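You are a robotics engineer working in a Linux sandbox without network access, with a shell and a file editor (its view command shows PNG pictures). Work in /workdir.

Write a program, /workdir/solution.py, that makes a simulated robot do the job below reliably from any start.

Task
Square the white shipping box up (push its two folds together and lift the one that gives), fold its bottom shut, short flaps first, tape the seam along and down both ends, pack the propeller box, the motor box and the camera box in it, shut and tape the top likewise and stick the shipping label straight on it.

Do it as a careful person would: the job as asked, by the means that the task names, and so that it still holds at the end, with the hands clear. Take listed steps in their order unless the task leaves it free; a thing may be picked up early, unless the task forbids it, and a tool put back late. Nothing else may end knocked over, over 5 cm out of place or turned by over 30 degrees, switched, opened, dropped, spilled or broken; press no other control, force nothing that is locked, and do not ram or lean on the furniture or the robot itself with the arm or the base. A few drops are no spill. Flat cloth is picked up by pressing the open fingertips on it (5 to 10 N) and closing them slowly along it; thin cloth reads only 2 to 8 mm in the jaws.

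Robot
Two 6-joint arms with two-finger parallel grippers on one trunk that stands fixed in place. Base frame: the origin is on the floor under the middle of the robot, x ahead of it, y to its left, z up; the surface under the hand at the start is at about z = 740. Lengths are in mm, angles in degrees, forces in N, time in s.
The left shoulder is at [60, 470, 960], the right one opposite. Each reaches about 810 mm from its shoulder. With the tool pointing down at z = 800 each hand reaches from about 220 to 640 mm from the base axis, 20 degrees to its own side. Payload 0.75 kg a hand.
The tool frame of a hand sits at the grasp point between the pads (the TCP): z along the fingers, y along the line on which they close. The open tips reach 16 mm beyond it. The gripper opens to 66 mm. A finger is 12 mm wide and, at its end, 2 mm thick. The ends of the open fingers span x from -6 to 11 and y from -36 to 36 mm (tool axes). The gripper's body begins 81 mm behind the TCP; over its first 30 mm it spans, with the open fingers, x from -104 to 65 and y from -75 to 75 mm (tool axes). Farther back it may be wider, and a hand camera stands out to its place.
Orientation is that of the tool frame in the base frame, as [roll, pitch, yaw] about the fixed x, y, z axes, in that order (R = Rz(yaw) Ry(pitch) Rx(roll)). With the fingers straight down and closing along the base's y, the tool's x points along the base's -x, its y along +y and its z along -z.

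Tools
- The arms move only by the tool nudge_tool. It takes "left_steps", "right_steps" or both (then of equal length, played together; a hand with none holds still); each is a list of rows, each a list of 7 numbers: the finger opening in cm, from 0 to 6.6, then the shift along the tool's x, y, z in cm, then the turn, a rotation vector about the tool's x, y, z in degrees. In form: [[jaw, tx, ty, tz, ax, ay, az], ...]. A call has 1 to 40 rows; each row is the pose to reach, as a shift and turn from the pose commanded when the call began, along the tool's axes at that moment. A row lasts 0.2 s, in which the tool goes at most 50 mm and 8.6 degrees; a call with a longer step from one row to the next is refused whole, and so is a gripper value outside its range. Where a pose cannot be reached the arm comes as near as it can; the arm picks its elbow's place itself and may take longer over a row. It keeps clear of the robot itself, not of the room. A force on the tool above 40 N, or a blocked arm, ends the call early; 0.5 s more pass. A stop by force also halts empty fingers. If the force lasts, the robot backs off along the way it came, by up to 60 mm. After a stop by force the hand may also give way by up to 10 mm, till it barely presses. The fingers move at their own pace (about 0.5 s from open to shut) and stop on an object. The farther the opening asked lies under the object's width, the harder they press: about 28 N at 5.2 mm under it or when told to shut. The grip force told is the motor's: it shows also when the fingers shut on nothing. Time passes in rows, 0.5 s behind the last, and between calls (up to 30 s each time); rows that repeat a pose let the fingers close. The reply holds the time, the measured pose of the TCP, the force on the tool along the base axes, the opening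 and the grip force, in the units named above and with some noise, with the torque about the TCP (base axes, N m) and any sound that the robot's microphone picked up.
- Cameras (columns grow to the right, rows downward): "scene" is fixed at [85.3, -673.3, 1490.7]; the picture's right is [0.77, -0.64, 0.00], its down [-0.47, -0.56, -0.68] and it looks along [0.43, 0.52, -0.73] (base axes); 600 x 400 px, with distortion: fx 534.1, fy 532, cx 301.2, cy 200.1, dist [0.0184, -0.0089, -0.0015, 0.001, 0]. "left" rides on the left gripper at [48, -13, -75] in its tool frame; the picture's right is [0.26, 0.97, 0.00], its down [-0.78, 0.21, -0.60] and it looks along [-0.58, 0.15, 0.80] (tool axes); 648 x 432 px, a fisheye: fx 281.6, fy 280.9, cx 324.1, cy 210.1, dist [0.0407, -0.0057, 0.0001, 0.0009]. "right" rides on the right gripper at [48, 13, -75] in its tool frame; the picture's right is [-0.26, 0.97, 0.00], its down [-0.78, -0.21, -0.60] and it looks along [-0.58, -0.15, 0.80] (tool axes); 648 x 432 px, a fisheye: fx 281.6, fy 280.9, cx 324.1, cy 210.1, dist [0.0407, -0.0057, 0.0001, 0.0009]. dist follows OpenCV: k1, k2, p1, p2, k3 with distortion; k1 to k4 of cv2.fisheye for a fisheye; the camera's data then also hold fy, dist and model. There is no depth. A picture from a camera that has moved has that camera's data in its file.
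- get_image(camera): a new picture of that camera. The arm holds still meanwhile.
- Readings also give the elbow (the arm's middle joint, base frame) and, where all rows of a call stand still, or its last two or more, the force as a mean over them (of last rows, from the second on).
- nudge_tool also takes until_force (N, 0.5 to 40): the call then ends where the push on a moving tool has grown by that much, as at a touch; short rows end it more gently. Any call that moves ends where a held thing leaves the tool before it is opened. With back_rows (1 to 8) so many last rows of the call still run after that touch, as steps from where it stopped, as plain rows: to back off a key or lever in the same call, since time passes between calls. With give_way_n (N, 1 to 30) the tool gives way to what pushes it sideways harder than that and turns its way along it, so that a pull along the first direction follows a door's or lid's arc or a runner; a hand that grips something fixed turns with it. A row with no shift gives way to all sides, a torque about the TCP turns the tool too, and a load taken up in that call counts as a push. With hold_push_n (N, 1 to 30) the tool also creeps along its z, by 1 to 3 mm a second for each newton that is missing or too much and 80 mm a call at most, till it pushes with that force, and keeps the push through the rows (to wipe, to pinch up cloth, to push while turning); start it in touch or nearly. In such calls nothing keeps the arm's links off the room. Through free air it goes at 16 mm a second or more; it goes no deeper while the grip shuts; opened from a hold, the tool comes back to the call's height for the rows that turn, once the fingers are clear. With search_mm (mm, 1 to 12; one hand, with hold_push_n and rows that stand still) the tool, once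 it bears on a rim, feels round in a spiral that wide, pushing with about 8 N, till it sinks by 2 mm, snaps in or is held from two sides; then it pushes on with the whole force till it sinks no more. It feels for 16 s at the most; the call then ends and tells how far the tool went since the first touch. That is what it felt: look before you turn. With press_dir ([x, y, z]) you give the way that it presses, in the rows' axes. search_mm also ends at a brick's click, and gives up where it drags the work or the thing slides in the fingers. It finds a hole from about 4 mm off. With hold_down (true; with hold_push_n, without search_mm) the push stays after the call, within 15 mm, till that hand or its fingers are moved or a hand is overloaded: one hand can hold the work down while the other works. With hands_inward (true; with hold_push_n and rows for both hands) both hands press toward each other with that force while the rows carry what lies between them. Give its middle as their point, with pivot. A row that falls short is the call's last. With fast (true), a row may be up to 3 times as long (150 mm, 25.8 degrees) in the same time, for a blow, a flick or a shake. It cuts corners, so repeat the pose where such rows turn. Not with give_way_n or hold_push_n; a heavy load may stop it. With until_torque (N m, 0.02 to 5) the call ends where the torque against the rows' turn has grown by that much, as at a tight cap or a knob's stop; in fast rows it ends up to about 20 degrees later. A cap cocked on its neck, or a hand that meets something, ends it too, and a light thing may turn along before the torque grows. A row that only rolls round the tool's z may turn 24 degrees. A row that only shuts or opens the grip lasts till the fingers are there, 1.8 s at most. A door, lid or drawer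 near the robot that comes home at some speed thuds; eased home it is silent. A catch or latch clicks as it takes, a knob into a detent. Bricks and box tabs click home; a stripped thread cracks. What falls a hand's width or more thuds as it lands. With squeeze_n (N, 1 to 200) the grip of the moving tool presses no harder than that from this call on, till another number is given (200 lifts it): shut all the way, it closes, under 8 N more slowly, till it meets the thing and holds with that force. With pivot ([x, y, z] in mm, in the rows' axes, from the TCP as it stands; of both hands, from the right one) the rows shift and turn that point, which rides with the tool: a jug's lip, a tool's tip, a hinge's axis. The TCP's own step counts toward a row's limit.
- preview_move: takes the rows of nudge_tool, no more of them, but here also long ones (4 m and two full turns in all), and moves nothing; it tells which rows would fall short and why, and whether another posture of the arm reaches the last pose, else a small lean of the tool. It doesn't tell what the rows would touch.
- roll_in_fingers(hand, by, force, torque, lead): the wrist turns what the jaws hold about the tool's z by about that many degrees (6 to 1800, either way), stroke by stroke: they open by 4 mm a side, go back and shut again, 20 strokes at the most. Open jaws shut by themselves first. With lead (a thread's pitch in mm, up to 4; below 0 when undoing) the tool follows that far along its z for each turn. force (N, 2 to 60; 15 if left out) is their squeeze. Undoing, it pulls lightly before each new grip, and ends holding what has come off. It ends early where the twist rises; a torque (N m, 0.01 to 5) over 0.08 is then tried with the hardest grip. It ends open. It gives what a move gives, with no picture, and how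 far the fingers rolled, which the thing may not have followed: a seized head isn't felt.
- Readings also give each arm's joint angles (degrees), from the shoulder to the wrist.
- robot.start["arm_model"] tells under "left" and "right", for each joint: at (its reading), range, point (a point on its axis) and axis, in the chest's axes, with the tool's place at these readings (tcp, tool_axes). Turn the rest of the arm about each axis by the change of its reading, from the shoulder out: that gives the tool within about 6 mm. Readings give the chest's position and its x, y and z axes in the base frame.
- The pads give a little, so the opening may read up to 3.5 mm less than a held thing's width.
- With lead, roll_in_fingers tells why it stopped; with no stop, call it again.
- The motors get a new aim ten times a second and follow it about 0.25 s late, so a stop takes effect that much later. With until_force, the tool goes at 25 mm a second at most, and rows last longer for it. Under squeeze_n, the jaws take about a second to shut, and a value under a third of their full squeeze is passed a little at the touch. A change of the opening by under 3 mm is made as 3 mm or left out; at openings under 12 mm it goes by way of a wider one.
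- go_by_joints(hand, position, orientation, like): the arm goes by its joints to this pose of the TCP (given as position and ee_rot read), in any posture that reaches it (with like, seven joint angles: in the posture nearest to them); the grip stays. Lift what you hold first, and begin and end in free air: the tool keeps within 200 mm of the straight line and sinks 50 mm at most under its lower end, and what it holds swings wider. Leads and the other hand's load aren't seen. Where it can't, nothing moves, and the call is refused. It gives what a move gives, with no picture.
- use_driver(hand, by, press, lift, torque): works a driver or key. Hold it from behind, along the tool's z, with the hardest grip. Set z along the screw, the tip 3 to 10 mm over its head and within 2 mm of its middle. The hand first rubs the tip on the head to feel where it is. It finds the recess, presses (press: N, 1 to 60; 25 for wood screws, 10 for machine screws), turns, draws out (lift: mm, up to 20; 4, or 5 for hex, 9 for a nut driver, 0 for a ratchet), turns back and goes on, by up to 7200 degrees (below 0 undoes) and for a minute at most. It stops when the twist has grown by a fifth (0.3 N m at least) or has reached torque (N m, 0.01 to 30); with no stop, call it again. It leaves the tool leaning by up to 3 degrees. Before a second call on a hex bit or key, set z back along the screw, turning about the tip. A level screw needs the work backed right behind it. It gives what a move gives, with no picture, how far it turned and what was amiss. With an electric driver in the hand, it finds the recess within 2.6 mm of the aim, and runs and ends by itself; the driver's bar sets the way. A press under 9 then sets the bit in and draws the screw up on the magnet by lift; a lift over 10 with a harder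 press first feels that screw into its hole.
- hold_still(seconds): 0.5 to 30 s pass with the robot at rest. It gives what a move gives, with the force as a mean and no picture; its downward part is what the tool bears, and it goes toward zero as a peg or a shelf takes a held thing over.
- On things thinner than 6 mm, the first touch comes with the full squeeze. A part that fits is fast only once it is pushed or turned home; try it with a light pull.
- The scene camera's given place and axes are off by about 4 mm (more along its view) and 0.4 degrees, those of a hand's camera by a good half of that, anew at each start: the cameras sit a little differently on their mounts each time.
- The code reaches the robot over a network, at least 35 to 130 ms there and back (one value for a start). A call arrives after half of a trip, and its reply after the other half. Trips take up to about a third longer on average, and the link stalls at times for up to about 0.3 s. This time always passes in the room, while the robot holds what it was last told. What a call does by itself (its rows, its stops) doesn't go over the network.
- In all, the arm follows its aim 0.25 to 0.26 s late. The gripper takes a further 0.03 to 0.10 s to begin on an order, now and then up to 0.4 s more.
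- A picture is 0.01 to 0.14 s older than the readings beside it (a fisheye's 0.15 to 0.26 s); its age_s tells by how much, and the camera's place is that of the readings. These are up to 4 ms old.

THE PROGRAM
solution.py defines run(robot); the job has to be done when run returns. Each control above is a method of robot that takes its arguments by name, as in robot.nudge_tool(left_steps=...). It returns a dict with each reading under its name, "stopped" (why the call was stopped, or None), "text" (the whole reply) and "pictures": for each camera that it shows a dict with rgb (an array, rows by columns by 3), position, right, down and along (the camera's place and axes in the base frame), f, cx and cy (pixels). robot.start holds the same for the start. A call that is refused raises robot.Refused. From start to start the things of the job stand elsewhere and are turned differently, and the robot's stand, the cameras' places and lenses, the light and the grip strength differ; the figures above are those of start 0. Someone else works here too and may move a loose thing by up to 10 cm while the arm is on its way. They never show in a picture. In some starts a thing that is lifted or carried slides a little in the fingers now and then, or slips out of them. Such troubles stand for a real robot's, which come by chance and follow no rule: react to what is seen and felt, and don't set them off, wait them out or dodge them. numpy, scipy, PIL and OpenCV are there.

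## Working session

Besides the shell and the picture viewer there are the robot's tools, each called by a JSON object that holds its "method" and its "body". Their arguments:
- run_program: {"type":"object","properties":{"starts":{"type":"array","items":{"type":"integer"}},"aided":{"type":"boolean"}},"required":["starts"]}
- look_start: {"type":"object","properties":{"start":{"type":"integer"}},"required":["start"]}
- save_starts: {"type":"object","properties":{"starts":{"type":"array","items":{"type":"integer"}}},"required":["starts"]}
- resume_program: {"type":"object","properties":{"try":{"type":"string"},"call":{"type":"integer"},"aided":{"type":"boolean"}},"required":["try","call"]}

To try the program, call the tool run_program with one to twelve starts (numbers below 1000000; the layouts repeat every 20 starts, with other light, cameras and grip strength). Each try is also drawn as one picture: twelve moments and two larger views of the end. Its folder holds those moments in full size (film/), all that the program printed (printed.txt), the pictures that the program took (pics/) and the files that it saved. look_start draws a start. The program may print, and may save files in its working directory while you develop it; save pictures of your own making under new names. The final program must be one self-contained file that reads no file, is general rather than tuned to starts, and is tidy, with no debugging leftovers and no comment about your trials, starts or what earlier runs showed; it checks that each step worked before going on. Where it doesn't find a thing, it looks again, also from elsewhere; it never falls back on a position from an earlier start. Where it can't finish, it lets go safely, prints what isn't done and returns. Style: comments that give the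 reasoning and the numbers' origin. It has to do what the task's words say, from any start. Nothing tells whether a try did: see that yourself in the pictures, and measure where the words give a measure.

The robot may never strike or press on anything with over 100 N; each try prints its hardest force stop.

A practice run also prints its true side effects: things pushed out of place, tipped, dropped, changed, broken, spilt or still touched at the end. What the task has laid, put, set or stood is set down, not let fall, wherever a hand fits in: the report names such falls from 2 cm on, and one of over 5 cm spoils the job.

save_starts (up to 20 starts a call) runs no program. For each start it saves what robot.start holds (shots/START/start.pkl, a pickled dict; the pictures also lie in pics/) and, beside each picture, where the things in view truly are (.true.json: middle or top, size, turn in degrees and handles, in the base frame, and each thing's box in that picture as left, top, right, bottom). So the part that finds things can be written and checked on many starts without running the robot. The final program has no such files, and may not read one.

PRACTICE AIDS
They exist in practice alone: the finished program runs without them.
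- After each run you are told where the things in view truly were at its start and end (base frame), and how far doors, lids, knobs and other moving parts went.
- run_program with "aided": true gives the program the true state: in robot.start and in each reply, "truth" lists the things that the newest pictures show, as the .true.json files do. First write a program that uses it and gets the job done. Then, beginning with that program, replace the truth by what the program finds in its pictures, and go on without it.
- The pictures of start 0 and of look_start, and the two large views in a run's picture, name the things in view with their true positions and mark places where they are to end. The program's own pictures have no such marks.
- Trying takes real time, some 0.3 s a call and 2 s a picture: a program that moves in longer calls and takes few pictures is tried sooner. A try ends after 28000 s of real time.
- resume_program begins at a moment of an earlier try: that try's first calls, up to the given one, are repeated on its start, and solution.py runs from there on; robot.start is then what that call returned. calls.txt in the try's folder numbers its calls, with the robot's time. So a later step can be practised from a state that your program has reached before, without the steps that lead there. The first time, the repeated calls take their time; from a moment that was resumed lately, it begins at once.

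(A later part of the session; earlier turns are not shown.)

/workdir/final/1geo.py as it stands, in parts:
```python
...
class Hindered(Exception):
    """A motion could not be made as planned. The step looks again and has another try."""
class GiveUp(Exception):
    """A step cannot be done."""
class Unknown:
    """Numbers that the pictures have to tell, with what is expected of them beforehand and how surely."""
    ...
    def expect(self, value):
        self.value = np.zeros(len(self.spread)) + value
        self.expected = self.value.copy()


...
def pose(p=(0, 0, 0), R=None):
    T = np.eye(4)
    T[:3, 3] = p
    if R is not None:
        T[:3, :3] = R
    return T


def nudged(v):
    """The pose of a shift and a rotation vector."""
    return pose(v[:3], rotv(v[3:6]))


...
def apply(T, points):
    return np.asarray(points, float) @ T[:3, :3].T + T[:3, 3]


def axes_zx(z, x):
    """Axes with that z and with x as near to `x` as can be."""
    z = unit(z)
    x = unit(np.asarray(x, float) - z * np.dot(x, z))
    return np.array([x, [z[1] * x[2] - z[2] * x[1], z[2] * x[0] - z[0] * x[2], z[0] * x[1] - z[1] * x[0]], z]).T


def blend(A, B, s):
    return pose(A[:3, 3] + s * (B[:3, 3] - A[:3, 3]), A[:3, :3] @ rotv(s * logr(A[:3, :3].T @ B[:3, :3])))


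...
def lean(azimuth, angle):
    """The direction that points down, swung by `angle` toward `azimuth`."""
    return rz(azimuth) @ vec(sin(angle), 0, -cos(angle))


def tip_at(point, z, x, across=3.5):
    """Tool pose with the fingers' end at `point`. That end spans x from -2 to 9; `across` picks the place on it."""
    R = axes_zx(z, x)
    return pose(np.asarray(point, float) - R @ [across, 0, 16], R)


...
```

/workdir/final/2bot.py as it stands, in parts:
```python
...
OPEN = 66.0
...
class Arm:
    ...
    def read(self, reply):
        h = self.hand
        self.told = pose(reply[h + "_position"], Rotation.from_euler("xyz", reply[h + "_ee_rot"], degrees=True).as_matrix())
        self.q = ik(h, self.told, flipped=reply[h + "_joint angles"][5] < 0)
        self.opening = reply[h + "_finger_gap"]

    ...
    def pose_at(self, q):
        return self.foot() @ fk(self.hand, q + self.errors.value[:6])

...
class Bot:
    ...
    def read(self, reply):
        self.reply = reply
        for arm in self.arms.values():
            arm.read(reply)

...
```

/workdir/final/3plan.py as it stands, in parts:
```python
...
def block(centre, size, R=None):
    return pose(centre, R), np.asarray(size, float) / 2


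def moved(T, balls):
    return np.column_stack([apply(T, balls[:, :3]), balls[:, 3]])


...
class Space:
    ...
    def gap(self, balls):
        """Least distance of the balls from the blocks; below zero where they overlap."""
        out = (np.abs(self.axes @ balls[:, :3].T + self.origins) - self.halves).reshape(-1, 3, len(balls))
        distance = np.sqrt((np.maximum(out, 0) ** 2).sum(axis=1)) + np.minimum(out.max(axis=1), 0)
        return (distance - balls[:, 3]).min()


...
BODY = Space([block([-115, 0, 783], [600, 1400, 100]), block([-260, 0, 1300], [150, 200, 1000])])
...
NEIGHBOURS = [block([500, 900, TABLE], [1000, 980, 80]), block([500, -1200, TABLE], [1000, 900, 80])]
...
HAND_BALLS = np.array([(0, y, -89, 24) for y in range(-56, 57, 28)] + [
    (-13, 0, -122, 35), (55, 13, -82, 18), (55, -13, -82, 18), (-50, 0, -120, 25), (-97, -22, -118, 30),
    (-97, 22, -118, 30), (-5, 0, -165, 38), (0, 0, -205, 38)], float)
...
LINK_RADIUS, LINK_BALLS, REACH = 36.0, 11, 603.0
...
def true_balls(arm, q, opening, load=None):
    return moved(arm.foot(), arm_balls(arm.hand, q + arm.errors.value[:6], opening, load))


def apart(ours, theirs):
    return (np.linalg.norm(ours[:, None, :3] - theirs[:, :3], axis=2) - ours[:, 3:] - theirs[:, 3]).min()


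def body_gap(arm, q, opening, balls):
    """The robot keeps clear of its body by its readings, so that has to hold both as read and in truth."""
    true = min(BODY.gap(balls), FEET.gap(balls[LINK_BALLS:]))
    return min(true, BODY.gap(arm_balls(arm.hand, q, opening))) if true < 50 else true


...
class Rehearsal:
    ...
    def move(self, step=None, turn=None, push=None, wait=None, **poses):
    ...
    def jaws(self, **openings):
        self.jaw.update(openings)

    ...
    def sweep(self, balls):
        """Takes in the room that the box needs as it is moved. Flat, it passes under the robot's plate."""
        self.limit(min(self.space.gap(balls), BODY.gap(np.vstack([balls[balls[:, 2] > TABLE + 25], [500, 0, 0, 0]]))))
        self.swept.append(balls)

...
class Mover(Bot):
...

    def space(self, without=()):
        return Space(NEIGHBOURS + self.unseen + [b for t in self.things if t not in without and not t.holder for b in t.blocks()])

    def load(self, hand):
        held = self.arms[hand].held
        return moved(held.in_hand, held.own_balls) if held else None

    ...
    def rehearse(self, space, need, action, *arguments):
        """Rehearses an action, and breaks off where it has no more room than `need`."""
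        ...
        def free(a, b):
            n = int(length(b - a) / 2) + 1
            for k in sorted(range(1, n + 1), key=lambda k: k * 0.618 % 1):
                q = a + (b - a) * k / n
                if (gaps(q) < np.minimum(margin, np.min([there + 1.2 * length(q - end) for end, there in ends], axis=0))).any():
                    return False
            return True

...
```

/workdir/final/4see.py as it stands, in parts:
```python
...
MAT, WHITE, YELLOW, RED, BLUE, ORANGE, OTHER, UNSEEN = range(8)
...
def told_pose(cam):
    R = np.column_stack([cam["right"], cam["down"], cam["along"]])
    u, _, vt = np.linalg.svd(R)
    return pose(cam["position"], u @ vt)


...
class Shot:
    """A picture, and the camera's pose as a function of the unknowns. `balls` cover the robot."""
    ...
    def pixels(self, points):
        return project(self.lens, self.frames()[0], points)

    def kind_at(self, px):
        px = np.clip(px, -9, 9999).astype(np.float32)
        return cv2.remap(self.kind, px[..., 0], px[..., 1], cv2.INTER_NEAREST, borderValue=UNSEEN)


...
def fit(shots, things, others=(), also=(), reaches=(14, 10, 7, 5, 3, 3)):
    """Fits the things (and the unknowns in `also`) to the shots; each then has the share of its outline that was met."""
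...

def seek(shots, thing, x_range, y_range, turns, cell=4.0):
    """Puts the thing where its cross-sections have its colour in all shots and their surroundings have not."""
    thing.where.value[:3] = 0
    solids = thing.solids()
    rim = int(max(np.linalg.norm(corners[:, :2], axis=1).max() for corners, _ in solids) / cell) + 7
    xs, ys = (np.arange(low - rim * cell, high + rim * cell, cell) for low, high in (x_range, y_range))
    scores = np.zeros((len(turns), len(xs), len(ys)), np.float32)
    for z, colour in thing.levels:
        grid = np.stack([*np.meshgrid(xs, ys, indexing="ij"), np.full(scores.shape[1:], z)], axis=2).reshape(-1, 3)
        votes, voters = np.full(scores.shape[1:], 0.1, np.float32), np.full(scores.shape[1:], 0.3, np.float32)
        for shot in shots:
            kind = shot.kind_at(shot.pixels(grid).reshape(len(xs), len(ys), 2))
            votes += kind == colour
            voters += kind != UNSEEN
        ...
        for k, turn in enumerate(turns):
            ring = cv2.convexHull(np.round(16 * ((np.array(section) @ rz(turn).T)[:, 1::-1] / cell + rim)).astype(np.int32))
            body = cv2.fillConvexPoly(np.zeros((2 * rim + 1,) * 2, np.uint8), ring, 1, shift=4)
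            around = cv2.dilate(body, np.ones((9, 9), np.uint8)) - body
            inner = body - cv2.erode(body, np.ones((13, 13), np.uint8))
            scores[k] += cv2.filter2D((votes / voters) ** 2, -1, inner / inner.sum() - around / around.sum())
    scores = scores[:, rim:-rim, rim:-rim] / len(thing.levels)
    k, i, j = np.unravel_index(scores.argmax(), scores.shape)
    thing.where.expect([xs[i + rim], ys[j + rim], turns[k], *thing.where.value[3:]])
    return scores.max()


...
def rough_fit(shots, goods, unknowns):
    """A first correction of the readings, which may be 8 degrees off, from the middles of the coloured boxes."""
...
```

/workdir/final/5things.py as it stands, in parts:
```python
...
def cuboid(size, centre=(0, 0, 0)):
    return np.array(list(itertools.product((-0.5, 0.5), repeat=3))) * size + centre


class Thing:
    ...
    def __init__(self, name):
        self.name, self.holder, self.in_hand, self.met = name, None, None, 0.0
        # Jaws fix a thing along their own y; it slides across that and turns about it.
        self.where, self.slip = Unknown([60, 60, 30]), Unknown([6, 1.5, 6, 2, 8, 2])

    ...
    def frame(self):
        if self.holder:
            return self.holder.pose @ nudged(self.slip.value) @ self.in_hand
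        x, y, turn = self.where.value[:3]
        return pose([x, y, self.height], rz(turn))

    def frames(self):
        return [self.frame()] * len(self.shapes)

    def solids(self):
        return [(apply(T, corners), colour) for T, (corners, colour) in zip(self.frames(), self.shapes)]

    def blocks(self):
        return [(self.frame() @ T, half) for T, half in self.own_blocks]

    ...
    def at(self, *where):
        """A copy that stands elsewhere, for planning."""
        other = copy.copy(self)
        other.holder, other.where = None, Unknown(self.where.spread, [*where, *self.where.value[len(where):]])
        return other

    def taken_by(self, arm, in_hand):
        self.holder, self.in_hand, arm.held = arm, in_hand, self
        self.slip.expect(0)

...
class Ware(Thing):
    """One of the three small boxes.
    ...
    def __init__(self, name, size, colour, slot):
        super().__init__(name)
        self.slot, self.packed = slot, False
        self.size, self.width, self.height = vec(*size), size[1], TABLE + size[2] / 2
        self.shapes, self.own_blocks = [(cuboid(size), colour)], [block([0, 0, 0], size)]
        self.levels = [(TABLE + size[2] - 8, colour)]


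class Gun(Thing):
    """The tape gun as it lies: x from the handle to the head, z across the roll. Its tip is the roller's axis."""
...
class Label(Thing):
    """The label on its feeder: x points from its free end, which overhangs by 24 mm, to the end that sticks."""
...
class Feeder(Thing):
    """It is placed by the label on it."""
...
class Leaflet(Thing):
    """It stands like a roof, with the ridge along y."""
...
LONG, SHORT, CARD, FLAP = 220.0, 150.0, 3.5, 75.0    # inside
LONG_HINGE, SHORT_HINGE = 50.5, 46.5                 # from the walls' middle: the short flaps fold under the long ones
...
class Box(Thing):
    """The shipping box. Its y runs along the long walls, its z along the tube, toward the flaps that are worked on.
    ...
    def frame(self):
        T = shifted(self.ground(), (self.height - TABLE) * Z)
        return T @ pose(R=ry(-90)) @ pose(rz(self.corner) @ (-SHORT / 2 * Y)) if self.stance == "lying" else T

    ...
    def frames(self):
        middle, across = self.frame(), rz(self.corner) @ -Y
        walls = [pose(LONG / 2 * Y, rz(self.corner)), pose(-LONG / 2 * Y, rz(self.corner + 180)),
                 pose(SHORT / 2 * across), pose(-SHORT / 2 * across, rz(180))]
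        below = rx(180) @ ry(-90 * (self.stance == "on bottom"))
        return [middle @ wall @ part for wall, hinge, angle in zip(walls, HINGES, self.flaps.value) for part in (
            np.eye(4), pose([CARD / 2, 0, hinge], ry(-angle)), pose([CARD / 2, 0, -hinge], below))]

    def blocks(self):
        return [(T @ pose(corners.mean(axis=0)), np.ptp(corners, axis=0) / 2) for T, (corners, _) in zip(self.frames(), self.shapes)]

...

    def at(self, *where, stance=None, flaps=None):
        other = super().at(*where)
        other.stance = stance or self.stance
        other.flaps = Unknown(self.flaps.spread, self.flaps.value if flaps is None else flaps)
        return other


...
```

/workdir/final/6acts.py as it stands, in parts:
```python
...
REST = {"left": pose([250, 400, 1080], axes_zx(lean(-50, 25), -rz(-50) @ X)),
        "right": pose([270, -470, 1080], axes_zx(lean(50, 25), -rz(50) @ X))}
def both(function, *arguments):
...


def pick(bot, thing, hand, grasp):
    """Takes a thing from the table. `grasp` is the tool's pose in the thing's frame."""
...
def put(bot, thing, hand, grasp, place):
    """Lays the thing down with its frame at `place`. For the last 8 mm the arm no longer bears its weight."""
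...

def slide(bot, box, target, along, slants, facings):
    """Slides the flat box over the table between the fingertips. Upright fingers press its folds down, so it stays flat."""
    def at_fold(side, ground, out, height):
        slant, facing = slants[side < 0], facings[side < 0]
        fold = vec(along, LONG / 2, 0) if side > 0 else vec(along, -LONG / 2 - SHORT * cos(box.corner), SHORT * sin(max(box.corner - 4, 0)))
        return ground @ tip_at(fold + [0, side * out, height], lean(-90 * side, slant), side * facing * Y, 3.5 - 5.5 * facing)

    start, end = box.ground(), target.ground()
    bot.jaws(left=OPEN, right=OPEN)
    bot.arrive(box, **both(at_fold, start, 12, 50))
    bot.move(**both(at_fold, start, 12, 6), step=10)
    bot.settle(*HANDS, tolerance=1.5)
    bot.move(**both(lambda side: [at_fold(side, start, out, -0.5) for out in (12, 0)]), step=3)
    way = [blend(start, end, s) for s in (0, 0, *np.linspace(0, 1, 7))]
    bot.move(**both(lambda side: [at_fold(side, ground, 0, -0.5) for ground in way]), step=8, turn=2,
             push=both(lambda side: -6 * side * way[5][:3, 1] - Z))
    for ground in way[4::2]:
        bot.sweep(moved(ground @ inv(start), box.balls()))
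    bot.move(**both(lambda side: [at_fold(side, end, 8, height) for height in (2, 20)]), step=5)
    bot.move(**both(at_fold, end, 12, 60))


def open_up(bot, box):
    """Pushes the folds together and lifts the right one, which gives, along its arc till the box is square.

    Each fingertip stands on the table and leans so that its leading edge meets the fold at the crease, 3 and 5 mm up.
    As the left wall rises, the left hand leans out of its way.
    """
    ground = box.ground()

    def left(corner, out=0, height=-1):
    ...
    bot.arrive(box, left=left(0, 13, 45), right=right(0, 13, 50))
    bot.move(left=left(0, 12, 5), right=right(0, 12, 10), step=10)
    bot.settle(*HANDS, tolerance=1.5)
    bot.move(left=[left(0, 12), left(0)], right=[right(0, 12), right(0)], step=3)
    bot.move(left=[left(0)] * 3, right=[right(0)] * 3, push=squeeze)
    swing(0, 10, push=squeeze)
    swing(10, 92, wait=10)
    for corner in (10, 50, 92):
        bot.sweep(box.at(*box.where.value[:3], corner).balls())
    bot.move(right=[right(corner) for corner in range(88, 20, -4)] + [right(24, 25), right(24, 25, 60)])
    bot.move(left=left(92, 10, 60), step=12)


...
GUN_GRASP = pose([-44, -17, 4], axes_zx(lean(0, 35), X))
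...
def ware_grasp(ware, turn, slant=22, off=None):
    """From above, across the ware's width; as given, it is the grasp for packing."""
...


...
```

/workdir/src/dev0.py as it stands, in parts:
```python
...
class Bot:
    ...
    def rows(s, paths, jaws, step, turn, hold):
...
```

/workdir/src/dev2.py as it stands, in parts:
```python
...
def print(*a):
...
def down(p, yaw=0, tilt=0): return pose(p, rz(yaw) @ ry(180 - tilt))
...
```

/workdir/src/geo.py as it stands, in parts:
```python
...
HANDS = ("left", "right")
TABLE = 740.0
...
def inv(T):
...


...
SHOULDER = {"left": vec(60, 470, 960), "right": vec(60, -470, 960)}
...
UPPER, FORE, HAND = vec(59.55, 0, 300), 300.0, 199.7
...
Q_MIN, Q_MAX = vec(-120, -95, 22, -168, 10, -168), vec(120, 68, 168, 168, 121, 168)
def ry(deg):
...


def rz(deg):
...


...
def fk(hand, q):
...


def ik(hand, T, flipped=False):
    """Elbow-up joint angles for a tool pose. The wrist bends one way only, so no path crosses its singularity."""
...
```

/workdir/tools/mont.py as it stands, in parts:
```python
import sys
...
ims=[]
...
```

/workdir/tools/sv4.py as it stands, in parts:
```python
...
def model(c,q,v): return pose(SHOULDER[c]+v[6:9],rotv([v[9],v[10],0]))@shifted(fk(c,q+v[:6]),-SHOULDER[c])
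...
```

```bash
cd /workdir; python3 - <<'EOF'
p='final/6acts.py'; s=open(p).read()
a=s.index('def slide(');b=s.index('def open_up(')
s=s[:a]+'''def slide(bot, box, target, along, left_way, right_way):
    """Slides the flat box over the table between the fingertips, `along` its folds from their middle.

    The left hand, which has far to reach, leans with shut fingers; the right one's stand upright and keep the fold down.
    """
    def at_fold(side, ground, out, height):
        if side > 0:
            slant, azimuth = left_way
            return ground @ tip_at([along, LONG / 2 + 3 + out, height + 1.5], lean(azimuth, slant), -rz(azimuth + 90) @ X)
        slant, facing = right_way
        point = [along, -LONG / 2 - SHORT * cos(box.corner) - out, SHORT * sin(max(box.corner - 4, 0)) + height]
        return ground @ tip_at(point, lean(90, slant), -facing * Y, 3.5 - 5.5 * facing)

    start, end = box.ground(), target.ground()
    bot.jaws(left=0, right=OPEN)
    bot.arrive(box, **both(at_fold, start, 10, 50))
    bot.move(**both(at_fold, start, 10, 8), step=10)
    bot.settle(*HANDS, tolerance=1.5)
    bot.move(**both(lambda side: [at_fold(side, start, out, -0.5) for out in (10, 0)]), step=3)
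    way = [blend(start, end, s) for s in (0, 0, *np.linspace(0, 1, 7))]
    bot.move(**both(lambda side: [at_fold(side, ground, 0, -0.5) for ground in way]), step=8, turn=2,
             push=both(lambda side: -6 * side * way[5][:3, 1] - Z))
    for ground in way[4::2]:
        bot.sweep(moved(ground @ inv(start), box.balls()))
    bot.move(**both(lambda side: [at_fold(side, end, 8, height) for height in (2, 20)]), step=5)
    bot.move(**both(at_fold, end, 10, 60))


'''+s[b:]
open(p,'w').write(s)
p='final/3plan.py'; s=open(p).read()
s=s.replace('''        """Takes in the room that the box needs as it is moved. Flat, it passes under the robot's plate."""''','''        """Takes in the room that the moving box needs. Flat, it passes under the robot's plate.

        What lies within 70 mm of it counts as in its way, for no hand would get at it there.
        """''').replace('''[500, 0, 0, 0]]))))
        self.swept.append(balls)''','''[500, 0, 0, 0]]))))
        self.swept.append(balls[::3] + [0, 0, 0, 70])''')
s=s.replace('''    def space(self, without=()):
        return Space(NEIGHBOURS + self.unseen + [b for t in self.things if t not in without and not t.holder for b in t.blocks()])''','''    def space(self, without=(), also=()):
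        things = [thing for thing in self.things if thing not in without and not thing.holder]
        return Space(NEIGHBOURS + self.unseen + [b for thing in [*things, *also] for b in thing.blocks()])''')
open(p,'w').write(s)
p='final/4see.py'; s=open(p).read()
s=s.replace('''def seek(shots, thing, x_range, y_range, turns, cell=4.0):
    """Puts the thing where its cross-sections have its colour in all shots and their surroundings have not."""
''','''def seek(shots, thing, cell=4.0):
    """Puts the thing where its cross-sections have its colour in all shots and their surroundings have not."""
    turns = thing.turns
''').replace('for low, high in (x_range, y_range))','for low, high in thing.region)').replace('''*thing.where.value[3:]])
    return scores.max()
''','''*thing.where.value[3:]])
''')
open(p,'w').write(s)
EOF
cat > final/7look.py <<'EOF'


# ---------------------------------------------------------------------------------------------------------------
# Looking

# Joint angles from which the hand cameras see the whole mat. They are spread over the postures that the job needs,
# so that each joint's zero error shows, and they keep 100 mm above the table.
SURVEY = {
    "left": [(-16, 21, 112, -89, 81, -38), (-21, 12, 104, -67, 60, -105), (-54, 38, 56, -2, 91, -95), (-67, 38, 65, 17, 87, 7),
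             (-39, 43, 50, -41, 91, 40), (-84, 55, 46, 63, 96, 125), (-90, 25, 86, 65, 40, 146), (-91, 8, 116, 69, 64, 90),
             (-54, -6, 131, -18, 19, 87)],
    "right": [(-24, -22, 135, 34, 90, -54), (-23, -17, 144, 62, 49, 104), (-5, 16, 114, 60, 84, 70), (60, 48, 41, 5, 80, 136),
              (61, 10, 109, -10, 34, 12), (68, -26, 152, -66, 36, -10), (45, 34, 74, -9, 111, -49), (70, 50, 52, -45, 113, -135),
              (97, 22, 104, -67, 78, -118)]}
OVERVIEW = {"left": [pose([300, 300, 1040], ry(200)), pose([370, 130, 1050], ry(180))],
            "right": [pose([360, -500, 1040], ry(195)), pose([370, -200, 1060], ry(180))]}
# Until they are found: where things may lie on the table, and where the leaflet may stand at the nearest.
UNSEEN_THINGS = [block([500, 0, 780], [700, 1600, 100]), block([547, -150, 871], [10, 1260, 282], ry(20)), block([800, -150, 870], [410, 1260, 280])]
# A thing counts as seen if the pictures have edges along this share of its outline; chance gives less than half of it.
SEEN = 0.4


class Looker(Mover):
    """Adds the cameras, and with them the knowledge of where the things are."""

    def __init__(self, robot):
        super().__init__(robot)
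        self.mounts = {h: inv(arm.told) @ told_pose(robot.start["pictures"][h]) for h, arm in self.arms.items()}
        # How far each camera sits off its given place.
        self.seats = {"scene": Unknown([4, 4, 6, 0.4, 0.4, 0.4]), **{h: Unknown([2, 2, 3.5, 0.25, 0.25, 0.25]) for h in HANDS}}
        self.wares = [Ware("propeller box", (140, 44, 30), YELLOW, (0, -40, 180, 10, 38)),
                      Ware("motor box", (52, 52, 40), RED, (41, 24, 0, 3, 0)),
                      Ware("camera box", (70, 48, 34), BLUE, (-32, 24, 180, 3, 8))]
        self.box, self.gun, self.label = Box(), Gun("tape gun"), Label("label")
        self.feeder, self.leaflet = Feeder("label feeder"), Leaflet("leaflet")
        self.mat = None

    def shoot(self, camera):
        picture = self.robot.get_image(camera=camera)["pictures"][camera]
        T, seat, arm = told_pose(picture), self.seats[camera], self.arms.get(camera)
        if arm:
            q = arm.q = ik(camera, T @ inv(self.mounts[camera]))
        balls = np.vstack([true_balls(a, a.q, a.opening) for a in self.arms.values()])
        if arm:
            return Shot(picture, lambda: arm.pose_at(q) @ self.mounts[camera] @ nudged(seat.value), [arm.errors, seat], balls)
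        return Shot(picture, lambda: T @ nudged(seat.value), [seat], balls)

    def others(self, thing):
        return [t for t in self.things if t is not thing and not t.packed]

    def tour(self):
        """Pictures of the whole mat, from all those survey postures that are free."""
        shots = []
        self.travel(**REST)
        for h in HANDS:
            for T in OVERVIEW[h] + [fk(h, q) for q in SURVEY[h]]:
                if self.unseen or self.rehearse(self.space(), 20, lambda bot: bot.travel(**{h: T})).room > 20:
                    self.travel(**{h: T})
                    shots.append(self.shoot(h))
            self.travel(**{h: REST[h]})
        return shots + [self.shoot("scene")]

    def survey(self):
        """Finds all things, and from them the errors of the arms and the cameras."""
        self.unseen, shots = UNSEEN_THINGS, []
        errors = [arm.errors for arm in self.arms.values()] + list(self.seats.values())
        things = [*self.wares, self.box, self.gun, self.label]
        for _ in range(2):
            shots += self.tour()
            rough_fit(shots, self.wares, errors)
            for thing in [*things, self.leaflet]:
                seek(shots, thing)
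            fit(shots, things, [self.leaflet], errors)
            missing = [thing.name for thing in things if thing.met < SEEN]
            if not missing:
                break
        else:
            raise GiveUp("cannot find the " + ", ".join(missing))
        fit(shots, [self.leaflet], things, reaches=(25, 18, 12, 8, 5, 3))
        self.feeder.where.expect(self.label.where.value)
        self.things, self.unseen = [*things, self.feeder, self.leaflet], []
        cells = np.stack(np.meshgrid(np.arange(100, 900, 10), np.arange(-800, 520, 10), TABLE), axis=3)[:, :, 0]
        kinds = np.array([shot.kind_at(shot.pixels(cells.reshape(-1, 3)).reshape(*cells.shape[:2], 2)) for shot in shots])
        green = (kinds == MAT).sum(axis=0) > 1 + 0.5 * (kinds != UNSEEN).sum(axis=0)
        green = cv2.morphologyEx(green.astype(np.uint8), cv2.MORPH_OPEN, np.ones((4, 4), np.uint8))
        self.mat = cv2.convexHull(cells[green > 0][:, :2].astype(np.float32))

    def inside_mat(self, points):
        """How far inside the mat's edge the outermost point is. The mat ends where the table does."""
        return min(cv2.pointPolygonTest(self.mat, (float(p[0]), float(p[1])), True) for p in points)

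    def viewpoint(self, hand, target):
        """A free pose from which the hand's camera sees the target, from the hand's own side and above the fingers."""
        space = self.space()
        for distance, elevation, swing, up in itertools.product((370, 430, 310), (48, 60, 75), (0, -20, 20, -45, 45), (1, -1)):
            sight = lean({"left": -60, "right": 105}[hand] + swing, 90 - elevation)
            T = pose(target - distance * sight, axes_zx(sight, np.cross(up * Z, sight)) @ rx(-14)) @ inv(self.mounts[hand])
            if self.rehearse(space, 25, lambda bot: bot.travel(**{hand: T})).room > 25:
                return T
        return REST[hand]

    def views(self, thing):
        self.jaws(**{h: OPEN for h, arm in self.arms.items() if not arm.held})
        self.travel(**{h: self.viewpoint(h, thing.frame()[:3, 3]) for h in HANDS})
        return [self.shoot(camera) for camera in self.seats]

    def look(self, thing, *guesses):
        """Looks at a thing from both sides and takes the state that fits best. Gives the pictures.

        The guesses are copies of the thing. If none fits, they are sought all over the mat, at last from many more places.
        """
        guesses = guesses or [thing.at()]
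        thing.become(guesses[0])
        shots = self.views(thing)
        for effort in range(3):
            shots += self.tour() if effort == 2 else []
            for guess in guesses:
                if effort:
                    seek(shots, guess)
                fit(shots, [guess], self.others(thing))
            best = max(guesses, key=lambda guess: guess.met)
            if best.met > SEEN:
                thing.become(best)
                return shots
        raise GiveUp(f"cannot find the {thing.name}")

    def arrive(self, thing, **poses):
        """Travels up to a thing and checks that it is still there. A small thing's place is measured anew from close by."""
        self.travel(**poses)
        shots = [self.shoot(camera) for camera in (*poses, "scene")]
        if thing is self.box:
            if share(shots, thing.inner_points(), MAT) > 0.04:
                raise Hindered("the shipping box has been moved")
        else:
            guess = thing.at()
            fit(shots[:1], [guess], self.others(thing))
            if guess.met < SEEN or gap(guess.frame(), thing.frame())[0] > 15:
                raise Hindered(f"the {thing.name} has been moved")
            thing.become(guess)

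    def hold(self, hand, thing, grasp):
        """Checks that the hand holds the thing, and gives the grasp as the hand's camera shows it."""
        arm = self.arms[hand]
        if arm.opening < thing.width - 8:
            raise Hindered(f"the {thing.name} is not in the fingers")
        if not thing.holder:
            thing.taken_by(arm, inv(grasp))
        fit([self.shoot(hand)], [thing])
        thing.taken_by(arm, nudged(thing.slip.value * (thing.met > SEEN)) @ thing.in_hand)
        return inv(thing.in_hand)
EOF
cat >> final/4see.py <<'EOF'


def share(shots, points, colour):
    """The share of the points that have this colour, wherever the robot does not hide them."""
    kinds = np.concatenate([shot.kind_at(shot.pixels(points)[None])[0] for shot in shots])
    return (kinds == colour).sum() / max((kinds != UNSEEN).sum(), 1)
EOF
python3 - <<'EOF'
p='/workdir/final/5things.py'; s=open(p).read()
s=s.replace('''        self.name, self.holder, self.in_hand, self.met = name, None, None, 0.0
''','''        self.name, self.holder, self.in_hand, self.met, self.packed = name, None, None, 0.0, False
''').replace("        self.slot, self.packed = slot, False\n","        self.slot = slot\n")
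s=s.replace('''    def taken_by(self''','''    def become(self, twin):
        self.where.expect(twin.where.value)

    def taken_by(self''')
s=s.replace('''        other = copy.copy(self)
        other.holder, other.where = None, Unknown(self.where.spread, [*where, *self.where.value[len(where):]])
        return other''','''        twin = copy.copy(self)
        twin.holder, twin.where = None, Unknown(self.where.spread, [*where, *self.where.value[len(where):]])
        return twin''')
s=s.replace('''    def at(self, *where, stance=None, flaps=None):
        other = super().at(*where)
        other.stance = stance or self.stance
        other.flaps = Unknown(self.flaps.spread, self.flaps.value if flaps is None else flaps)
        return other
''','''    def inner_points(self):
        """Points on the walls, well inside their edges."""
        spots = np.array([(CARD / 2, y, z) for y in np.linspace(-1, 1, 9) for z in np.linspace(-42, 42, 5)])
        return np.vstack([apply(T, spots * [1, length / 2 - 6, 1]) for T, length in zip(self.frames()[::3], (SHORT, SHORT, LONG, LONG))])

    def footing(self):
        """The corners on which it rests."""
        if self.stance == "lying":
            return apply(self.ground(), cuboid([2 * LONG_HINGE, LONG + SHORT, 0], [0, -SHORT / 2, 0]))
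        return np.vstack([apply(T, [[0, -LONG / 2, 0], [0, LONG / 2, 0]]) for T in self.frames()[6::3]])

    def at(self, *where, corner=None, stance=None, flaps=None):
        twin = super().at(*where)
        twin.where.expect([*twin.where.value[:3], twin.corner if corner is None else corner])
        twin.stance = stance or self.stance
        twin.flaps = Unknown(self.flaps.spread, self.flaps.value if flaps is None else flaps)
        return twin

    def become(self, twin):
        super().become(twin)
        self.stance = twin.stance
        self.flaps.expect(twin.flaps.value)
''')
open(p,'w').write(s)
p='/workdir/final/6acts.py'; s=open(p).read()
s=s.replace("box.at(*box.where.value[:3], corner).balls()","box.at(corner=corner).balls()")
open(p,'w').write(s)
EOF
cat > final/8plan.py <<'EOF'


# ---------------------------------------------------------------------------------------------------------------
# Planning. The arms reach little, so each stage of the work has its own place, found by rehearsing it there.
# An order is (space, action, arguments...); the space holds what the action must not touch.

AMPLE, FAIR, SCANT = 16.0, 8.0, -4.0    # room that ends a search; that needs no better place; below which nothing is tried

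# The ways in which an action can be done, the plainest first.
WAYS = {
    slide: list(itertools.product((0, -45, -85, 45), ((36, -90), (44, -65), (24, -90)), itertools.product((0, -12), (1, -1)))),
    stand_up: [(1,), (-1,)],
    carry: [(slants,) for slants in itertools.product((0, 20, -20), repeat=2)],
    crease: [(slants,) for slants in itertools.product((12, 22, 2), repeat=2)],
    fold: [(swings,) for swings in itertools.product((35, 50, 20), repeat=2)],
    tape: list(itertools.product((55, 45), (0, 25, -25))),
    flip: list(itertools.product((50, 40), (-30, -45, -15))),
    shove: list(itertools.product((0, 90), (50, 40), (-30, -45, 0))),
    flare: [(slants,) for slants in itertools.product((12, 24, 0), repeat=2)],
    stick: [(0,), (-30,), (30,)],
}


def grid(middle, *ranges):
    """Places (x, y, turn), the nearest to `middle` first; a degree counts as 3 mm."""
    places = np.array(list(itertools.product(*(np.arange(*r) for r in ranges))), float)
    return places[np.linalg.norm((places - middle[:3]) * [1, 1, 3], axis=1).argsort()]


class Planner(Looker):
    def best(self, need, space, action, *arguments):
        """The rehearsal of an order's roomiest way, or None if no way has more room than `need`."""
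        best = None
        for way in WAYS.get(action, [()]):
            rehearsal = self.rehearse(space, need, action, *arguments, *way)
            if rehearsal.room > need:
                best, need = rehearsal, rehearsal.room + 2
                best.way = way
                if need > AMPLE:
                    break
        return best

    def room(self, need, orders):
        """The least room that the orders have, or `need` if they have no more than that."""
        least = AMPLE
        for order in orders:
            best = self.best(need, *order)
            if not best:
                return need
            least = min(least, best.room)
        return least

    def do(self, action, thing, *arguments, touching=()):
        best = self.best(SCANT, self.space([thing, *touching]), action, thing, *arguments)
        if not best:
            raise Hindered(f"no room to {action.__name__.replace('_', ' ')} the {thing.name}")
        action(self, thing, *arguments, *best.way)

    def cleared(self):
        """The space that the box would have if the wares were out of its way."""
        return self.space([self.box, *self.wares])

    def site(self, work, model, transport, places, need):
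        """A copy of `model` where `work` (a function of it that gives orders) has more room than `need`, and most room."""
        space, best, start = self.cleared(), None, self.best(SCANT, self.cleared(), *transport(None))
        for place in places if start else ():
            there = model.at(*place)
            if self.inside_mat(there.footing()) > -15:
                room = self.room(need, work(there))
                # Getting there need be no roomier than setting out.
                if room > need and self.best(max(min(room, start.room) - 4, SCANT), space, *transport(there)):
                    best, need = there, room + 1
                    if room >= AMPLE:
                        break
        return best

    def clear(self, orders):
        """Parks the wares that lie in the way of the orders."""
        swept = np.vstack([balls for order in orders for balls in self.best(-np.inf, *order).swept])
        for _ in range(2 * len(self.wares)):
            in_the_way = [ware for ware in self.wares if not ware.packed and Space(ware.blocks()).gap(swept) < AMPLE]
            if not any(self.park(ware, swept) for ware in in_the_way):
                return

    def grasps(self, ware, hand, slants, off=None):
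        """The grasps with which the hand can pick up the ware (or a copy of it), the roomiest first."""
        space = self.space([w for w in self.wares if w.name == ware.name])
        grasps = [ware_grasp(ware, turn, slant, off) for slant in slants for turn in range(0, 360, 90 if ware.size[0] == ware.width else 180)]
        rooms = [min(self.rehearse(space, SCANT, pick, ware, hand, grasp).room, AMPLE) for grasp in grasps]
        return [(rooms[k], grasps[k]) for k in np.argsort(np.negative(rooms), kind="stable") if rooms[k] > SCANT]

    def park(self, ware, swept):
        """Moves a ware to a place, far from the swept balls, where it can be picked up for packing. Tells if it could."""
        space, low = self.space([ware]), swept[swept[:, 2] - swept[:, 3] < TABLE + 60]

        def merit(x, y, _):
            clearance = (np.hypot(low[:, 0] - x, low[:, 1] - y) - low[:, 3]).min(initial=999) - ware.size[0] / 2
            return min(clearance, 30) + 0.2 * y

        places = sorted(itertools.product(range(230, 520, 24), range(-60, 420, 24), range(0, 360, 30)), key=lambda place: -merit(*place))
        least = merit(*ware.where.value) + 10 if self.grasps(ware, "left", [22]) else -np.inf
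        picks = [(room, hand, grasp) for hand in HANDS for room, grasp in self.grasps(ware, hand, (0, 22, 40), 0)]
        picks = [(hand, grasp) for room, hand, grasp in picks if room >= min(FAIR, max(p[0] for p in picks))]
        for place in itertools.takewhile(lambda place: picks and merit(*place) > least, places):
            there = ware.at(*place)
            if space.gap(moved(there.frame(), ware.own_balls)) < 32 or self.inside_mat(there.solids()[0][0]) < 5:
                continue
            for hand, grasp in picks:
                if self.rehearse(space, AMPLE, put, ware, hand, grasp, there.frame()).room > AMPLE and any(
                        room >= FAIR for room, _ in self.grasps(there, "left", [22])):
                    self.handling = ware
                    pick(self, ware, hand, grasp)
                    put(self, ware, hand, grasp, there.frame())
                    return True
        return False
EOF
cat > final/9job.py <<'EOF'


# ---------------------------------------------------------------------------------------------------------------
# The job

CREASED, HALF_SHUT, SHUT, FLARED = 86.0, 45.0, 90.0, -32.0    # where flaps rest after each treatment
SKEW = -30.0


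class Job(Planner):
    def __init__(self, robot):
        super().__init__(robot)
        self.handling, self.gun_place = self.box, None
        self.taped, self.labelled, self.creasings = set(), False, 0

    def make_room(self, work, transport, places):
        """Sees to it that `work`, a function of the box that gives orders, has room: moves the box, parks the wares."""
        box = self.box
        for _ in range(3):
            room, there = self.room(-99, work(box)), None
            if room < FAIR:
                there = self.site(work, box, lambda there: (transport[0], box, there or box, *transport[1:]), places, max(room + 3, SCANT))
            if not there:
                return self.clear(work(box))
            self.clear([(self.cleared(), transport[0], box, there, *transport[1:]), *work(there)])
            self.do(transport[0], box, there, *transport[1:])
            self.look(box, there, box.at())

    def lying_places(self):
        return grid(self.box.where.value, (300, 520, 12), (-260, -30, 12), (-30, 41, 5))

    @staticmethod
    def standing_places(*middle):
        return grid(middle, (300, 500, 12), (-220, 50, 15), (-12, 73, 6))

    def open_box(self):
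        box, space = self.box, self.cleared()
        self.make_room(lambda b: [(space, open_up, b), (space, stand_up, b.at(corner=35), None)], [slide], self.lying_places())
        self.do(open_up, box)
        self.look(box, *(box.at(corner=corner) for corner in (35, 25, 45, 14, 2)))

    def stand_box(self):
        box, space = self.box, self.cleared()
        self.make_room(lambda b: [(space, stand_up, b, None)], [slide], self.lying_places())

        def work(b):
            return [(space, carry, b, b.at(corner=90), 137)]

        there = self.site(work, box.at(corner=box.corner + 10, stance="on flaps"), lambda there: (stand_up, box, there), self.standing_places(350, -60, 0), SCANT)
        if not there:
            raise Hindered("no room to stand the box up")
        self.clear([(space, stand_up, box, there), *work(there)])
        self.do(stand_up, box, there)
        self.look(box, there, there.at(corner=box.corner), box.at(), box.at(corner=2))

    def square_box(self):
        # Bent corners spring back by 47 degrees.
        box, space, bend = self.box, self.cleared(), 90 + 47 * np.sign(90 - self.box.corner)
        self.make_room(lambda b: [(space, carry, b, b.at(corner=90), bend)], [carry, None], self.standing_places(350, -60, 0))
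        self.do(carry, box, box.at(corner=90), bend)
        self.look(box, box.at(corner=90), box.at(corner=80), box.at())

    def shutting(self, box, first=0):
        """The orders that shut the box's upper end, from the `first` on, and the one that gets it away afterwards."""
        space, shut = self.cleared(), box.at(flaps=SHUT)
        return [(space, crease, box, 26), (space, fold, box), (space, tape, box, self.gun),
                (space, flip, shut, None) if box.stance == "on flaps" else (space, shove, shut, shut)][first:]

    def crease_short_flaps(self):
        box = self.box
        self.make_room(self.shutting, [carry, None], self.standing_places(350, -50, 48))
        self.do(crease, box, 26)
        self.look(box, *(box.at(flaps=[*short, *box.flaps.value[2:]]) for short in itertools.product((CREASED, 20), repeat=2)))

    def fold_long_flaps(self):
        box = self.box
        self.make_room(lambda b: self.shutting(b, 1), [shove], self.standing_places(*box.where.value))
        self.do(fold, box)
        self.look(box, *(box.at(flaps=[CREASED, CREASED, *long]) for long in itertools.product((HALF_SHUT, 8), repeat=2)))

    def tape_seam(self):
        box, gun = self.box, self.gun
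        self.make_room(lambda b: self.shutting(b, 2), [shove], self.standing_places(*box.where.value))
        self.handling = gun
        self.do(pick, gun, "right", GUN_GRASP)
        self.handling = box
        self.do(tape, box, gun)
        box.flaps.expect(SHUT)
        self.do(put, gun, "right", GUN_GRASP, self.gun_place)
        self.look(box, box.at(), box.at(flaps=[CREASED, CREASED, HALF_SHUT, HALF_SHUT]))
        self.taped.add(box.stance)

    def turn_over(self):
        box, space = self.box, self.cleared()
        self.make_room(lambda b: self.shutting(b, 3), [shove], self.standing_places(*box.where.value))
        there = self.site(lambda b: [(space, carry, b, b, None)], box.at(stance="on bottom", flaps=0), lambda there: (flip, box, there), self.standing_places(340, -30, 48), SCANT)
        if not there:
            raise Hindered("no room to turn the box over")
        self.clear([(space, flip, box, there)])
        self.do(flip, box, there)
        self.look(box, there, box.at())

    def packing(self, box):
        space = self.cleared()
        return [(space, flare, box)] * bool(box.flaps.value[2:].max() > -20) + [(space, stow, box, ware) for ware in self.wares if not ware.packed]

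    def flare_long_flaps(self):
        box = self.box
        self.make_room(self.packing, [carry, None], self.standing_places(340, -30, 48))
        self.do(flare, box)
        self.look(box, *(box.at(flaps=[0, 0, *long]) for long in itertools.product((FLARED, -10), repeat=2)))

    def pack(self, ware):
        box = self.box
        self.make_room(self.packing, [carry, None], self.standing_places(340, -30, 48))
        if not any(room >= FAIR for room, _ in self.grasps(ware, "left", [22])):
            self.park(ware, box.balls() + [0, 0, 0, 70])
        grasps = self.grasps(ware, "left", [22])
        if not grasps:
            raise Hindered(f"no room to pick up the {ware.name}")
        self.handling = ware
        pick(self, ware, "left", grasps[0][1])
        self.do(stow, box, ware)
        ware.packed, self.handling = True, box
        self.look(box)

    def stick_label(self):
        box, label, space = self.box, self.label, self.cleared()
        self.make_room(lambda b: [(self.space([box, label, self.feeder, *self.wares], [b]), peel, label, SKEW), (space, stick, b, label, SKEW)], [shove], self.standing_places(*box.where.value))
        self.handling = label
        self.do(peel, label, SKEW, touching=[self.feeder])
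        self.do(stick, box, label, SKEW)
        self.labelled = label.packed = True

    def steps(self):
        """Each step with the test of whether it is done."""
        box, turned = self.box, self.box.stance == "on bottom"
        short, long = box.flaps.value[:2], box.flaps.value[2:]

        def shutting(end, stance, past):
            return [(f"fold the {end}'s short flaps", past or stance in self.taped or short.min() > 70, self.crease_short_flaps),
                    (f"fold the {end}'s long flaps", past or stance in self.taped or long.min() > 28, self.fold_long_flaps),
                    (f"tape the {end}", past or stance in self.taped, self.tape_seam)]

        return [("open the flat box", box.stance != "lying" or box.corner > 18, self.open_box),
                ("stand the box bottom up", box.stance != "lying", self.stand_box),
                ("square the box", turned or short.min() > 70 or abs(box.corner - 90) < 4, self.square_box),
                *shutting("bottom", "on flaps", turned),
                ("turn the box over", turned, self.turn_over),
                ("bend the long top flaps out", turned and (long.max() < -20 or self.wares[-1].packed), self.flare_long_flaps),
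                *((f"pack the {ware.name}", ware.packed, functools.partial(self.pack, ware)) for ware in self.wares),
                *((name, turned and done, act) for name, done, act in shutting("top", "on bottom", False)),
                ("stick the label on", self.labelled, self.stick_label)]

    def recover(self):
        pass

    def work(self):
        """Always takes the first step that is not done, so that one that has come undone is done again."""
        tries = {}
        self.take_over(*HANDS)
        self.survey()
        self.gun_place = self.gun.frame()
        while True:
            name, act = next(((name, act) for name, done, act in self.steps() if not done), (None, None))
            if not name:
                return
            tries[name] = tries.get(name, 0) + 1
            if tries[name] > 5:
                raise GiveUp(f"could not {name}")
            try:
                self.handling = self.box
                act()
            except Hindered as why:
                print(f"While trying to {name}: {why}.")
                self.recover()


def run(robot):
    job = Job(robot)
    try:
        job.work()
    except GiveUp as why:
        print(f"Giving up: {why}.")
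EOF
cat > tools/feas.py <<'EOF'
import sys,pickle,time,glob,os
for f in sorted(glob.glob('/workdir/final/[1-9]*.py')): exec(compile(open(f).read(),f,'exec'))
np.set_printoptions(suppress=True,linewidth=200,precision=0)
L=pickle.load(open('/workdir/v/layouts.pkl','rb'))
class R0: start=pickle.load(open('/workdir/shots/10/start.pkl','rb'))
exec(open('/workdir/tools/why.py').read())
VERB=os.environ.get('V')
class Sim(Job):
    """ideal robot, no vision"""
    def __init__(p,k):
        super().__init__(R0);p.k=k;l=L[k];p.log=[]
        p.things=p.wares+[p.box,p.gun,p.label,p.feeder,p.leaflet]
        for t in p.things: t.where.expect(l['label' if t is p.feeder else t.name])
        for h in HANDS: p.arms[h].errors.expect(l['err'][h]);p.arms[h].goal=p.arms[h].pose
        p.mat=l['mat']
    def take_over(p,*h): pass
    def survey(p): p.travel(**REST)
    def follow(p,rows,push=None,wait=1):
        for h,R in rows.items(): a=p.arms[h];a.q=R[-1];a.goal=a.pose;a.opening=max(a.jaw,a.held.width if a.held else 0)
    def settle(p,*a,**k): pass
    def grip(p,**o):
        p.jaws(**o)
        for h in o: p.arms[h].opening=o[h]
    def shoot(p,c): pass
    def look(p,thing,*g):
        if g: thing.become(g[0])
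        p.views(thing)
    def arrive(p,thing,**poses): p.travel(**poses)
    def hold(p,hand,thing,grasp):
        if not thing.holder: thing.taken_by(p.arms[hand],inv(grasp));p.arms[hand].opening=thing.width
        return inv(thing.in_hand)
    def park(p,ware,swept):
        a=ware.where.value.copy();r=super().park(ware,swept);p.log.append(('park:' if r else 'NOPARK:')+ware.name[0])
        if VERB: print('   park',ware.name,r,a,ware.where.value)
        return r
    def do(p,action,thing,*args,touching=()):
        b=p.best(-200,p.space([thing,*touching]),action,thing,*args)
        p.log.append('%s:%.0f'%(action.__name__[:5],min(b.room,99)) if b.room<FAIR or action in (slide,shove,carry) else '.')
        if VERB and (b.room<AMPLE or VERB=='2'): print('  ',why(p,[thing,*touching],action,thing,*args,*b.way),b.way,thing.where.value,*[a.where.value for a in args if isinstance(a,Box)])
        super().do(action,thing,*args,touching=touching)
    def recover(p): raise GiveUp('hindered')
if __name__=='__main__':
    for k in [int(a) for a in sys.argv[1:]] or L:
        p=Sim(k);t=time.time()
        try: p.work()
        except GiveUp: pass
        print(k,'%.0fs'%(time.time()-t),' '.join(p.log),flush=True)
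EOF
cat > tools/why.py <<'EOF'
def why(p,without,action,*args):
    """which limit binds"""
    out=[];names=[(t.name,Space(t.blocks())) for t in p.things if t not in without and not t.holder]+[('neigh',Space(NEIGHBOURS)),('body',BODY)]
    def dist(sp,B):
        g=[sp.gap(B[k:k+1]) for k in range(len(B))];k=int(np.argmin(g));return g[k],k
    class W(Rehearsal):
        n=0
        def travel(s,**poses):
            super().travel(**poses);s.n+=1
            for h,T in poses.items():
                q,B=s.q[h],s.balls[h];body=B[:LINK_BALLS+len(HAND_BALLS)]
                out.append((REACH-np.linalg.norm(T[:3,3]-HAND*T[:3,2]-SHOULDER[h]),h[0]+' stretch',s.n))
                m=3*np.minimum(Q_MAX-q,q-Q_MIN);m[2]=3*(Q_MAX-q)[2];out.append((m.min(),h[0]+' q%d=%.0f'%(m.argmin()+1,q[m.argmin()]),s.n))
                for n,sp in names:
                    if sp.gap(B)<30: g,k=dist(sp,B);out.append((g+5,'%s %s #%d'%(h[0],n[:7],k-LINK_BALLS),s.n))
                out.append((5+body_gap(s.arms[h],q,s.jaw[h],B),h[0]+' bodygap',s.n));out.append(((body[:,2]-body[:,3]).min()-TABLE+15,h[0]+' table',s.n))
            if len(s.balls)==2: out.append((10+apart(*s.balls.values()),'mate',s.n))
        def sweep(s,B):
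            super().sweep(B)
            for n,sp in names: out.append((sp.gap(B if n!='body' else np.vstack([B[B[:,2]>TABLE+25],[500,0,0,0]])),'sweep '+n[:7],s.n))
    r=W(p.arms,p.space(without),-1e9);action(r,*args);seen=set();res=[]
    for g,t,n in sorted(out):
        key=t.split(' #')[0].split('=')[0]
        if key not in seen and len(res)<3: seen.add(key);res.append('%.0f %s @%d'%(g,t,n))
    return '%s %.0f: '%(action.__name__,r.room)+' | '.join(res)+' /%d'%r.n
EOF
cat > tools/sv7.py <<'EOF'
# survey of the final code on recorded pictures -> v/layouts.pkl
import sys,pickle,time,glob,os
for f in sorted(glob.glob('/workdir/final/[1-9]*.py')): exec(compile(open(f).read(),f,'exec'))
np.set_printoptions(suppress=True,linewidth=200,precision=1)
old=pickle.load(open('/workdir/v/layouts.pkl','rb'));out={}
for run_ in sorted(glob.glob('/workdir/runs/05[78]_start*')):
    Lg=pickle.load(open(run_+'/log.pkl','rb'));st=pickle.load(open(run_+'/start.pkl','rb'));fs=sorted(glob.glob(run_+'/pics/*.png'))[3:]
    class R:
        start=st
        def get_image(s,camera): return dict(pictures={camera:s.p})
    class J(Job):
        def tour(s):
            shots=[]
            for e,f in zip(Lg,fs):
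                s.robot.p=dict(e['pic'],rgb=cv2.imread(f)[:,:,::-1].copy())
                for h,a in s.arms.items(): a.q,a.opening=e['q'][h],e['opening'][h]
                shots.append(s.shoot(e['cam']))
            return shots
    j=J(R());t=time.time();j.survey();k=int(run_[-2:])
    out[k]={t.name:t.where.value.copy() for t in j.things};out[k]['err']={h:a.errors.value for h,a in j.arms.items()};out[k]['mat']=j.mat
    m=j.mat[:,0];print(k,'%.0fs'%(time.time()-t),np.array([np.abs(out[k][n]-old[k][n]).max() for n in old[k] if n in out[k] and n not in('err','mat')]),np.array([t.met for t in j.things])*100,m.min(0),m.max(0),[round(j.inside_mat([[300,y]])) for y in (-200,0,150)])
pickle.dump(out,open('/workdir/v/layouts.pkl','wb'))
EOF
cp v/layouts.pkl v/layouts_old.pkl; python3 tools/sv7.py
```

```text
20 3s [0.1 0.1 0.1 0.1 0.1 0.1 0.1] [88.7 85.3 73.6 77.9 74.2 49.8  0.  36.6] [ 180. -780.] [880. 310.] [120, 120, 120]
21 3s [0.1 0.1 0.1 0.1 0.2 0.2 0.2] [90.5 82.  85.  78.1 68.7 76.8  0.  49.6] [ 180. -780.] [870. 310.] [120, 120, 120]
22 3s [0.  0.  0.  0.  0.1 0.1 0. ] [86.  88.7 76.9 80.4 61.  78.6  0.  53.7] [ 180. -720.] [870. 370.] [120, 120, 120]
23 3s [0.1 0.1 0.  0.  0.1 0.1 0.3] [84.7 81.3 76.5 81.3 70.3 79.6  0.  51.8] [ 180. -730.] [880. 370.] [120, 120, 120]
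24 3s [0.2 0.2 0.2 0.1 0.2 0.3 0.3] [82.8 82.7 63.5 78.7 63.1 79.4  0.  43.6] [ 280. -760.] [890. 320.] [20, 20, 20]
25 3s [0.3 0.2 0.1 0.  0.1 0.2 0.2] [77.8 76.3 73.8 81.7 67.6 75.8  0.  53.1] [ 180. -630.] [870. 470.] [116, 118, 120]
26 9s [0.2 0.2 0.2 0.3 0.5 0.2 0.5] [91.4 78.9 73.2 79.2 57.9 78.   0.  47.4] [ 180. -780.] [880. 320.] [120, 120, 120]
27 3s [0.1 0.1 0.2 0.1 0.  0.2 0.1] [89.1 89.8 83.7 79.9 74.7 78.1  0.  41.4] [ 280. -780.] [890. 310.] [20, 20, 20]
28 3s [0.  0.1 0.  0.1 0.  0.  0.5] [86.7 87.7 82.4 84.2 71.7 77.7  0.  46.8] [ 230. -680.] [890. 420.] [70, 70, 70]
29 3s [0.3 0.3 0.3 0.3 0.4 0.4 0. ] [87.7 83.3 76.9 80.2 68.2 81.9  0.  44. ] [ 230. -730.] [890. 370.] [70, 70, 70]
30 3s [0.2 0.2 0.2 0.2 0.3 0.1 0.1] [85.7 78.1 70.8 80.5 73.6 76.9  0.  39.6] [ 230. -780.] [890. 310.] [70, 70, 70]
31 3s [0.  0.2 0.4 0.1 0.2 0.3 0.1] [89.7 82.4 76.8 83.1 72.9 81.   0.  46.8] [ 280. -690.] [890. 410.] [20, 20, 20]
32 3s [0.1 0.1 0.1 0.1 0.4 0.1 0.1] [91.3 81.  86.  83.  73.2 79.2  0.  47.3] [ 180. -780.] [880. 320.] [120, 120, 120]
33 3s [0.1 0.1 0.1 0.1 0.2 0.1 0. ] [90.3 84.6 82.3 78.7 70.7 80.5  0.  41.5] [ 280. -780.] [890. 320.] [20, 20, 20]
34 3s [0.1 0.1 0.1 0.1 0.1 0.  0.6] [89.7 90.  63.7 82.  73.2 79.5  0.  44.7] [ 280. -680.] [890. 420.] [20, 20, 20]
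35 3s [0.2 0.1 0.1 0.1 0.2 0.1 0.3] [86.7 81.2 74.8 79.5 59.2 81.8  0.  50.2] [ 220. -730.] [890. 360.] [76, 79, 80]
36 3s [0.7 0.9 0.9 1.2 1.9 0.9 1.1] [82.2 90.8 83.3 65.9 63.7 62.4  0.  48.5] [ 180. -750.] [870. 320.] [120, 120, 120]
37 3s [0.  0.  0.1 0.  0.  0.1 0.1] [87.1 91.5 78.1 80.4 70.1 78.9  0.  38.8] [ 280. -730.] [890. 360.] [20, 20, 20]
38 3s [0.2 0.2 0.2 0.2 0.2 0.1 0.2] [91.1 83.5 82.1 70.3 67.2 72.3  0.  50. ] [ 180. -770.] [870. 320.] [119, 120, 120]
39 3s [0.1 0.1 0.2 0.1 0.1 0.1 0.3] [86.1 85.1 80.2 76.  67.1 72.5  0.  41.8] [ 330. -770.] [890. 320.] [-30, -30, -30]
```

```bash
cd /workdir; ls runs/058_start39/pics | head -30; python3 tools/mont.py v/a.png 2 0.9 $(ls runs/058_start39/pics/*.png | sed -n '6p;7p;16p;17p')
```

```text
000_left.json
000_left.png
000_right.json
000_right.png
000_scene.json
000_scene.png
004_left.json
004_left.png
007_right.json
007_right.png
008_scene.json
008_scene.png
010_left.json
010_left.png
013_left.json
013_left.png
015_left.json
015_left.png
018_left.json
018_left.png
020_left.json
020_left.png
023_left.json
023_left.png
026_left.json
026_left.png
028_left.json
028_left.png
031_left.json
031_left.png
```

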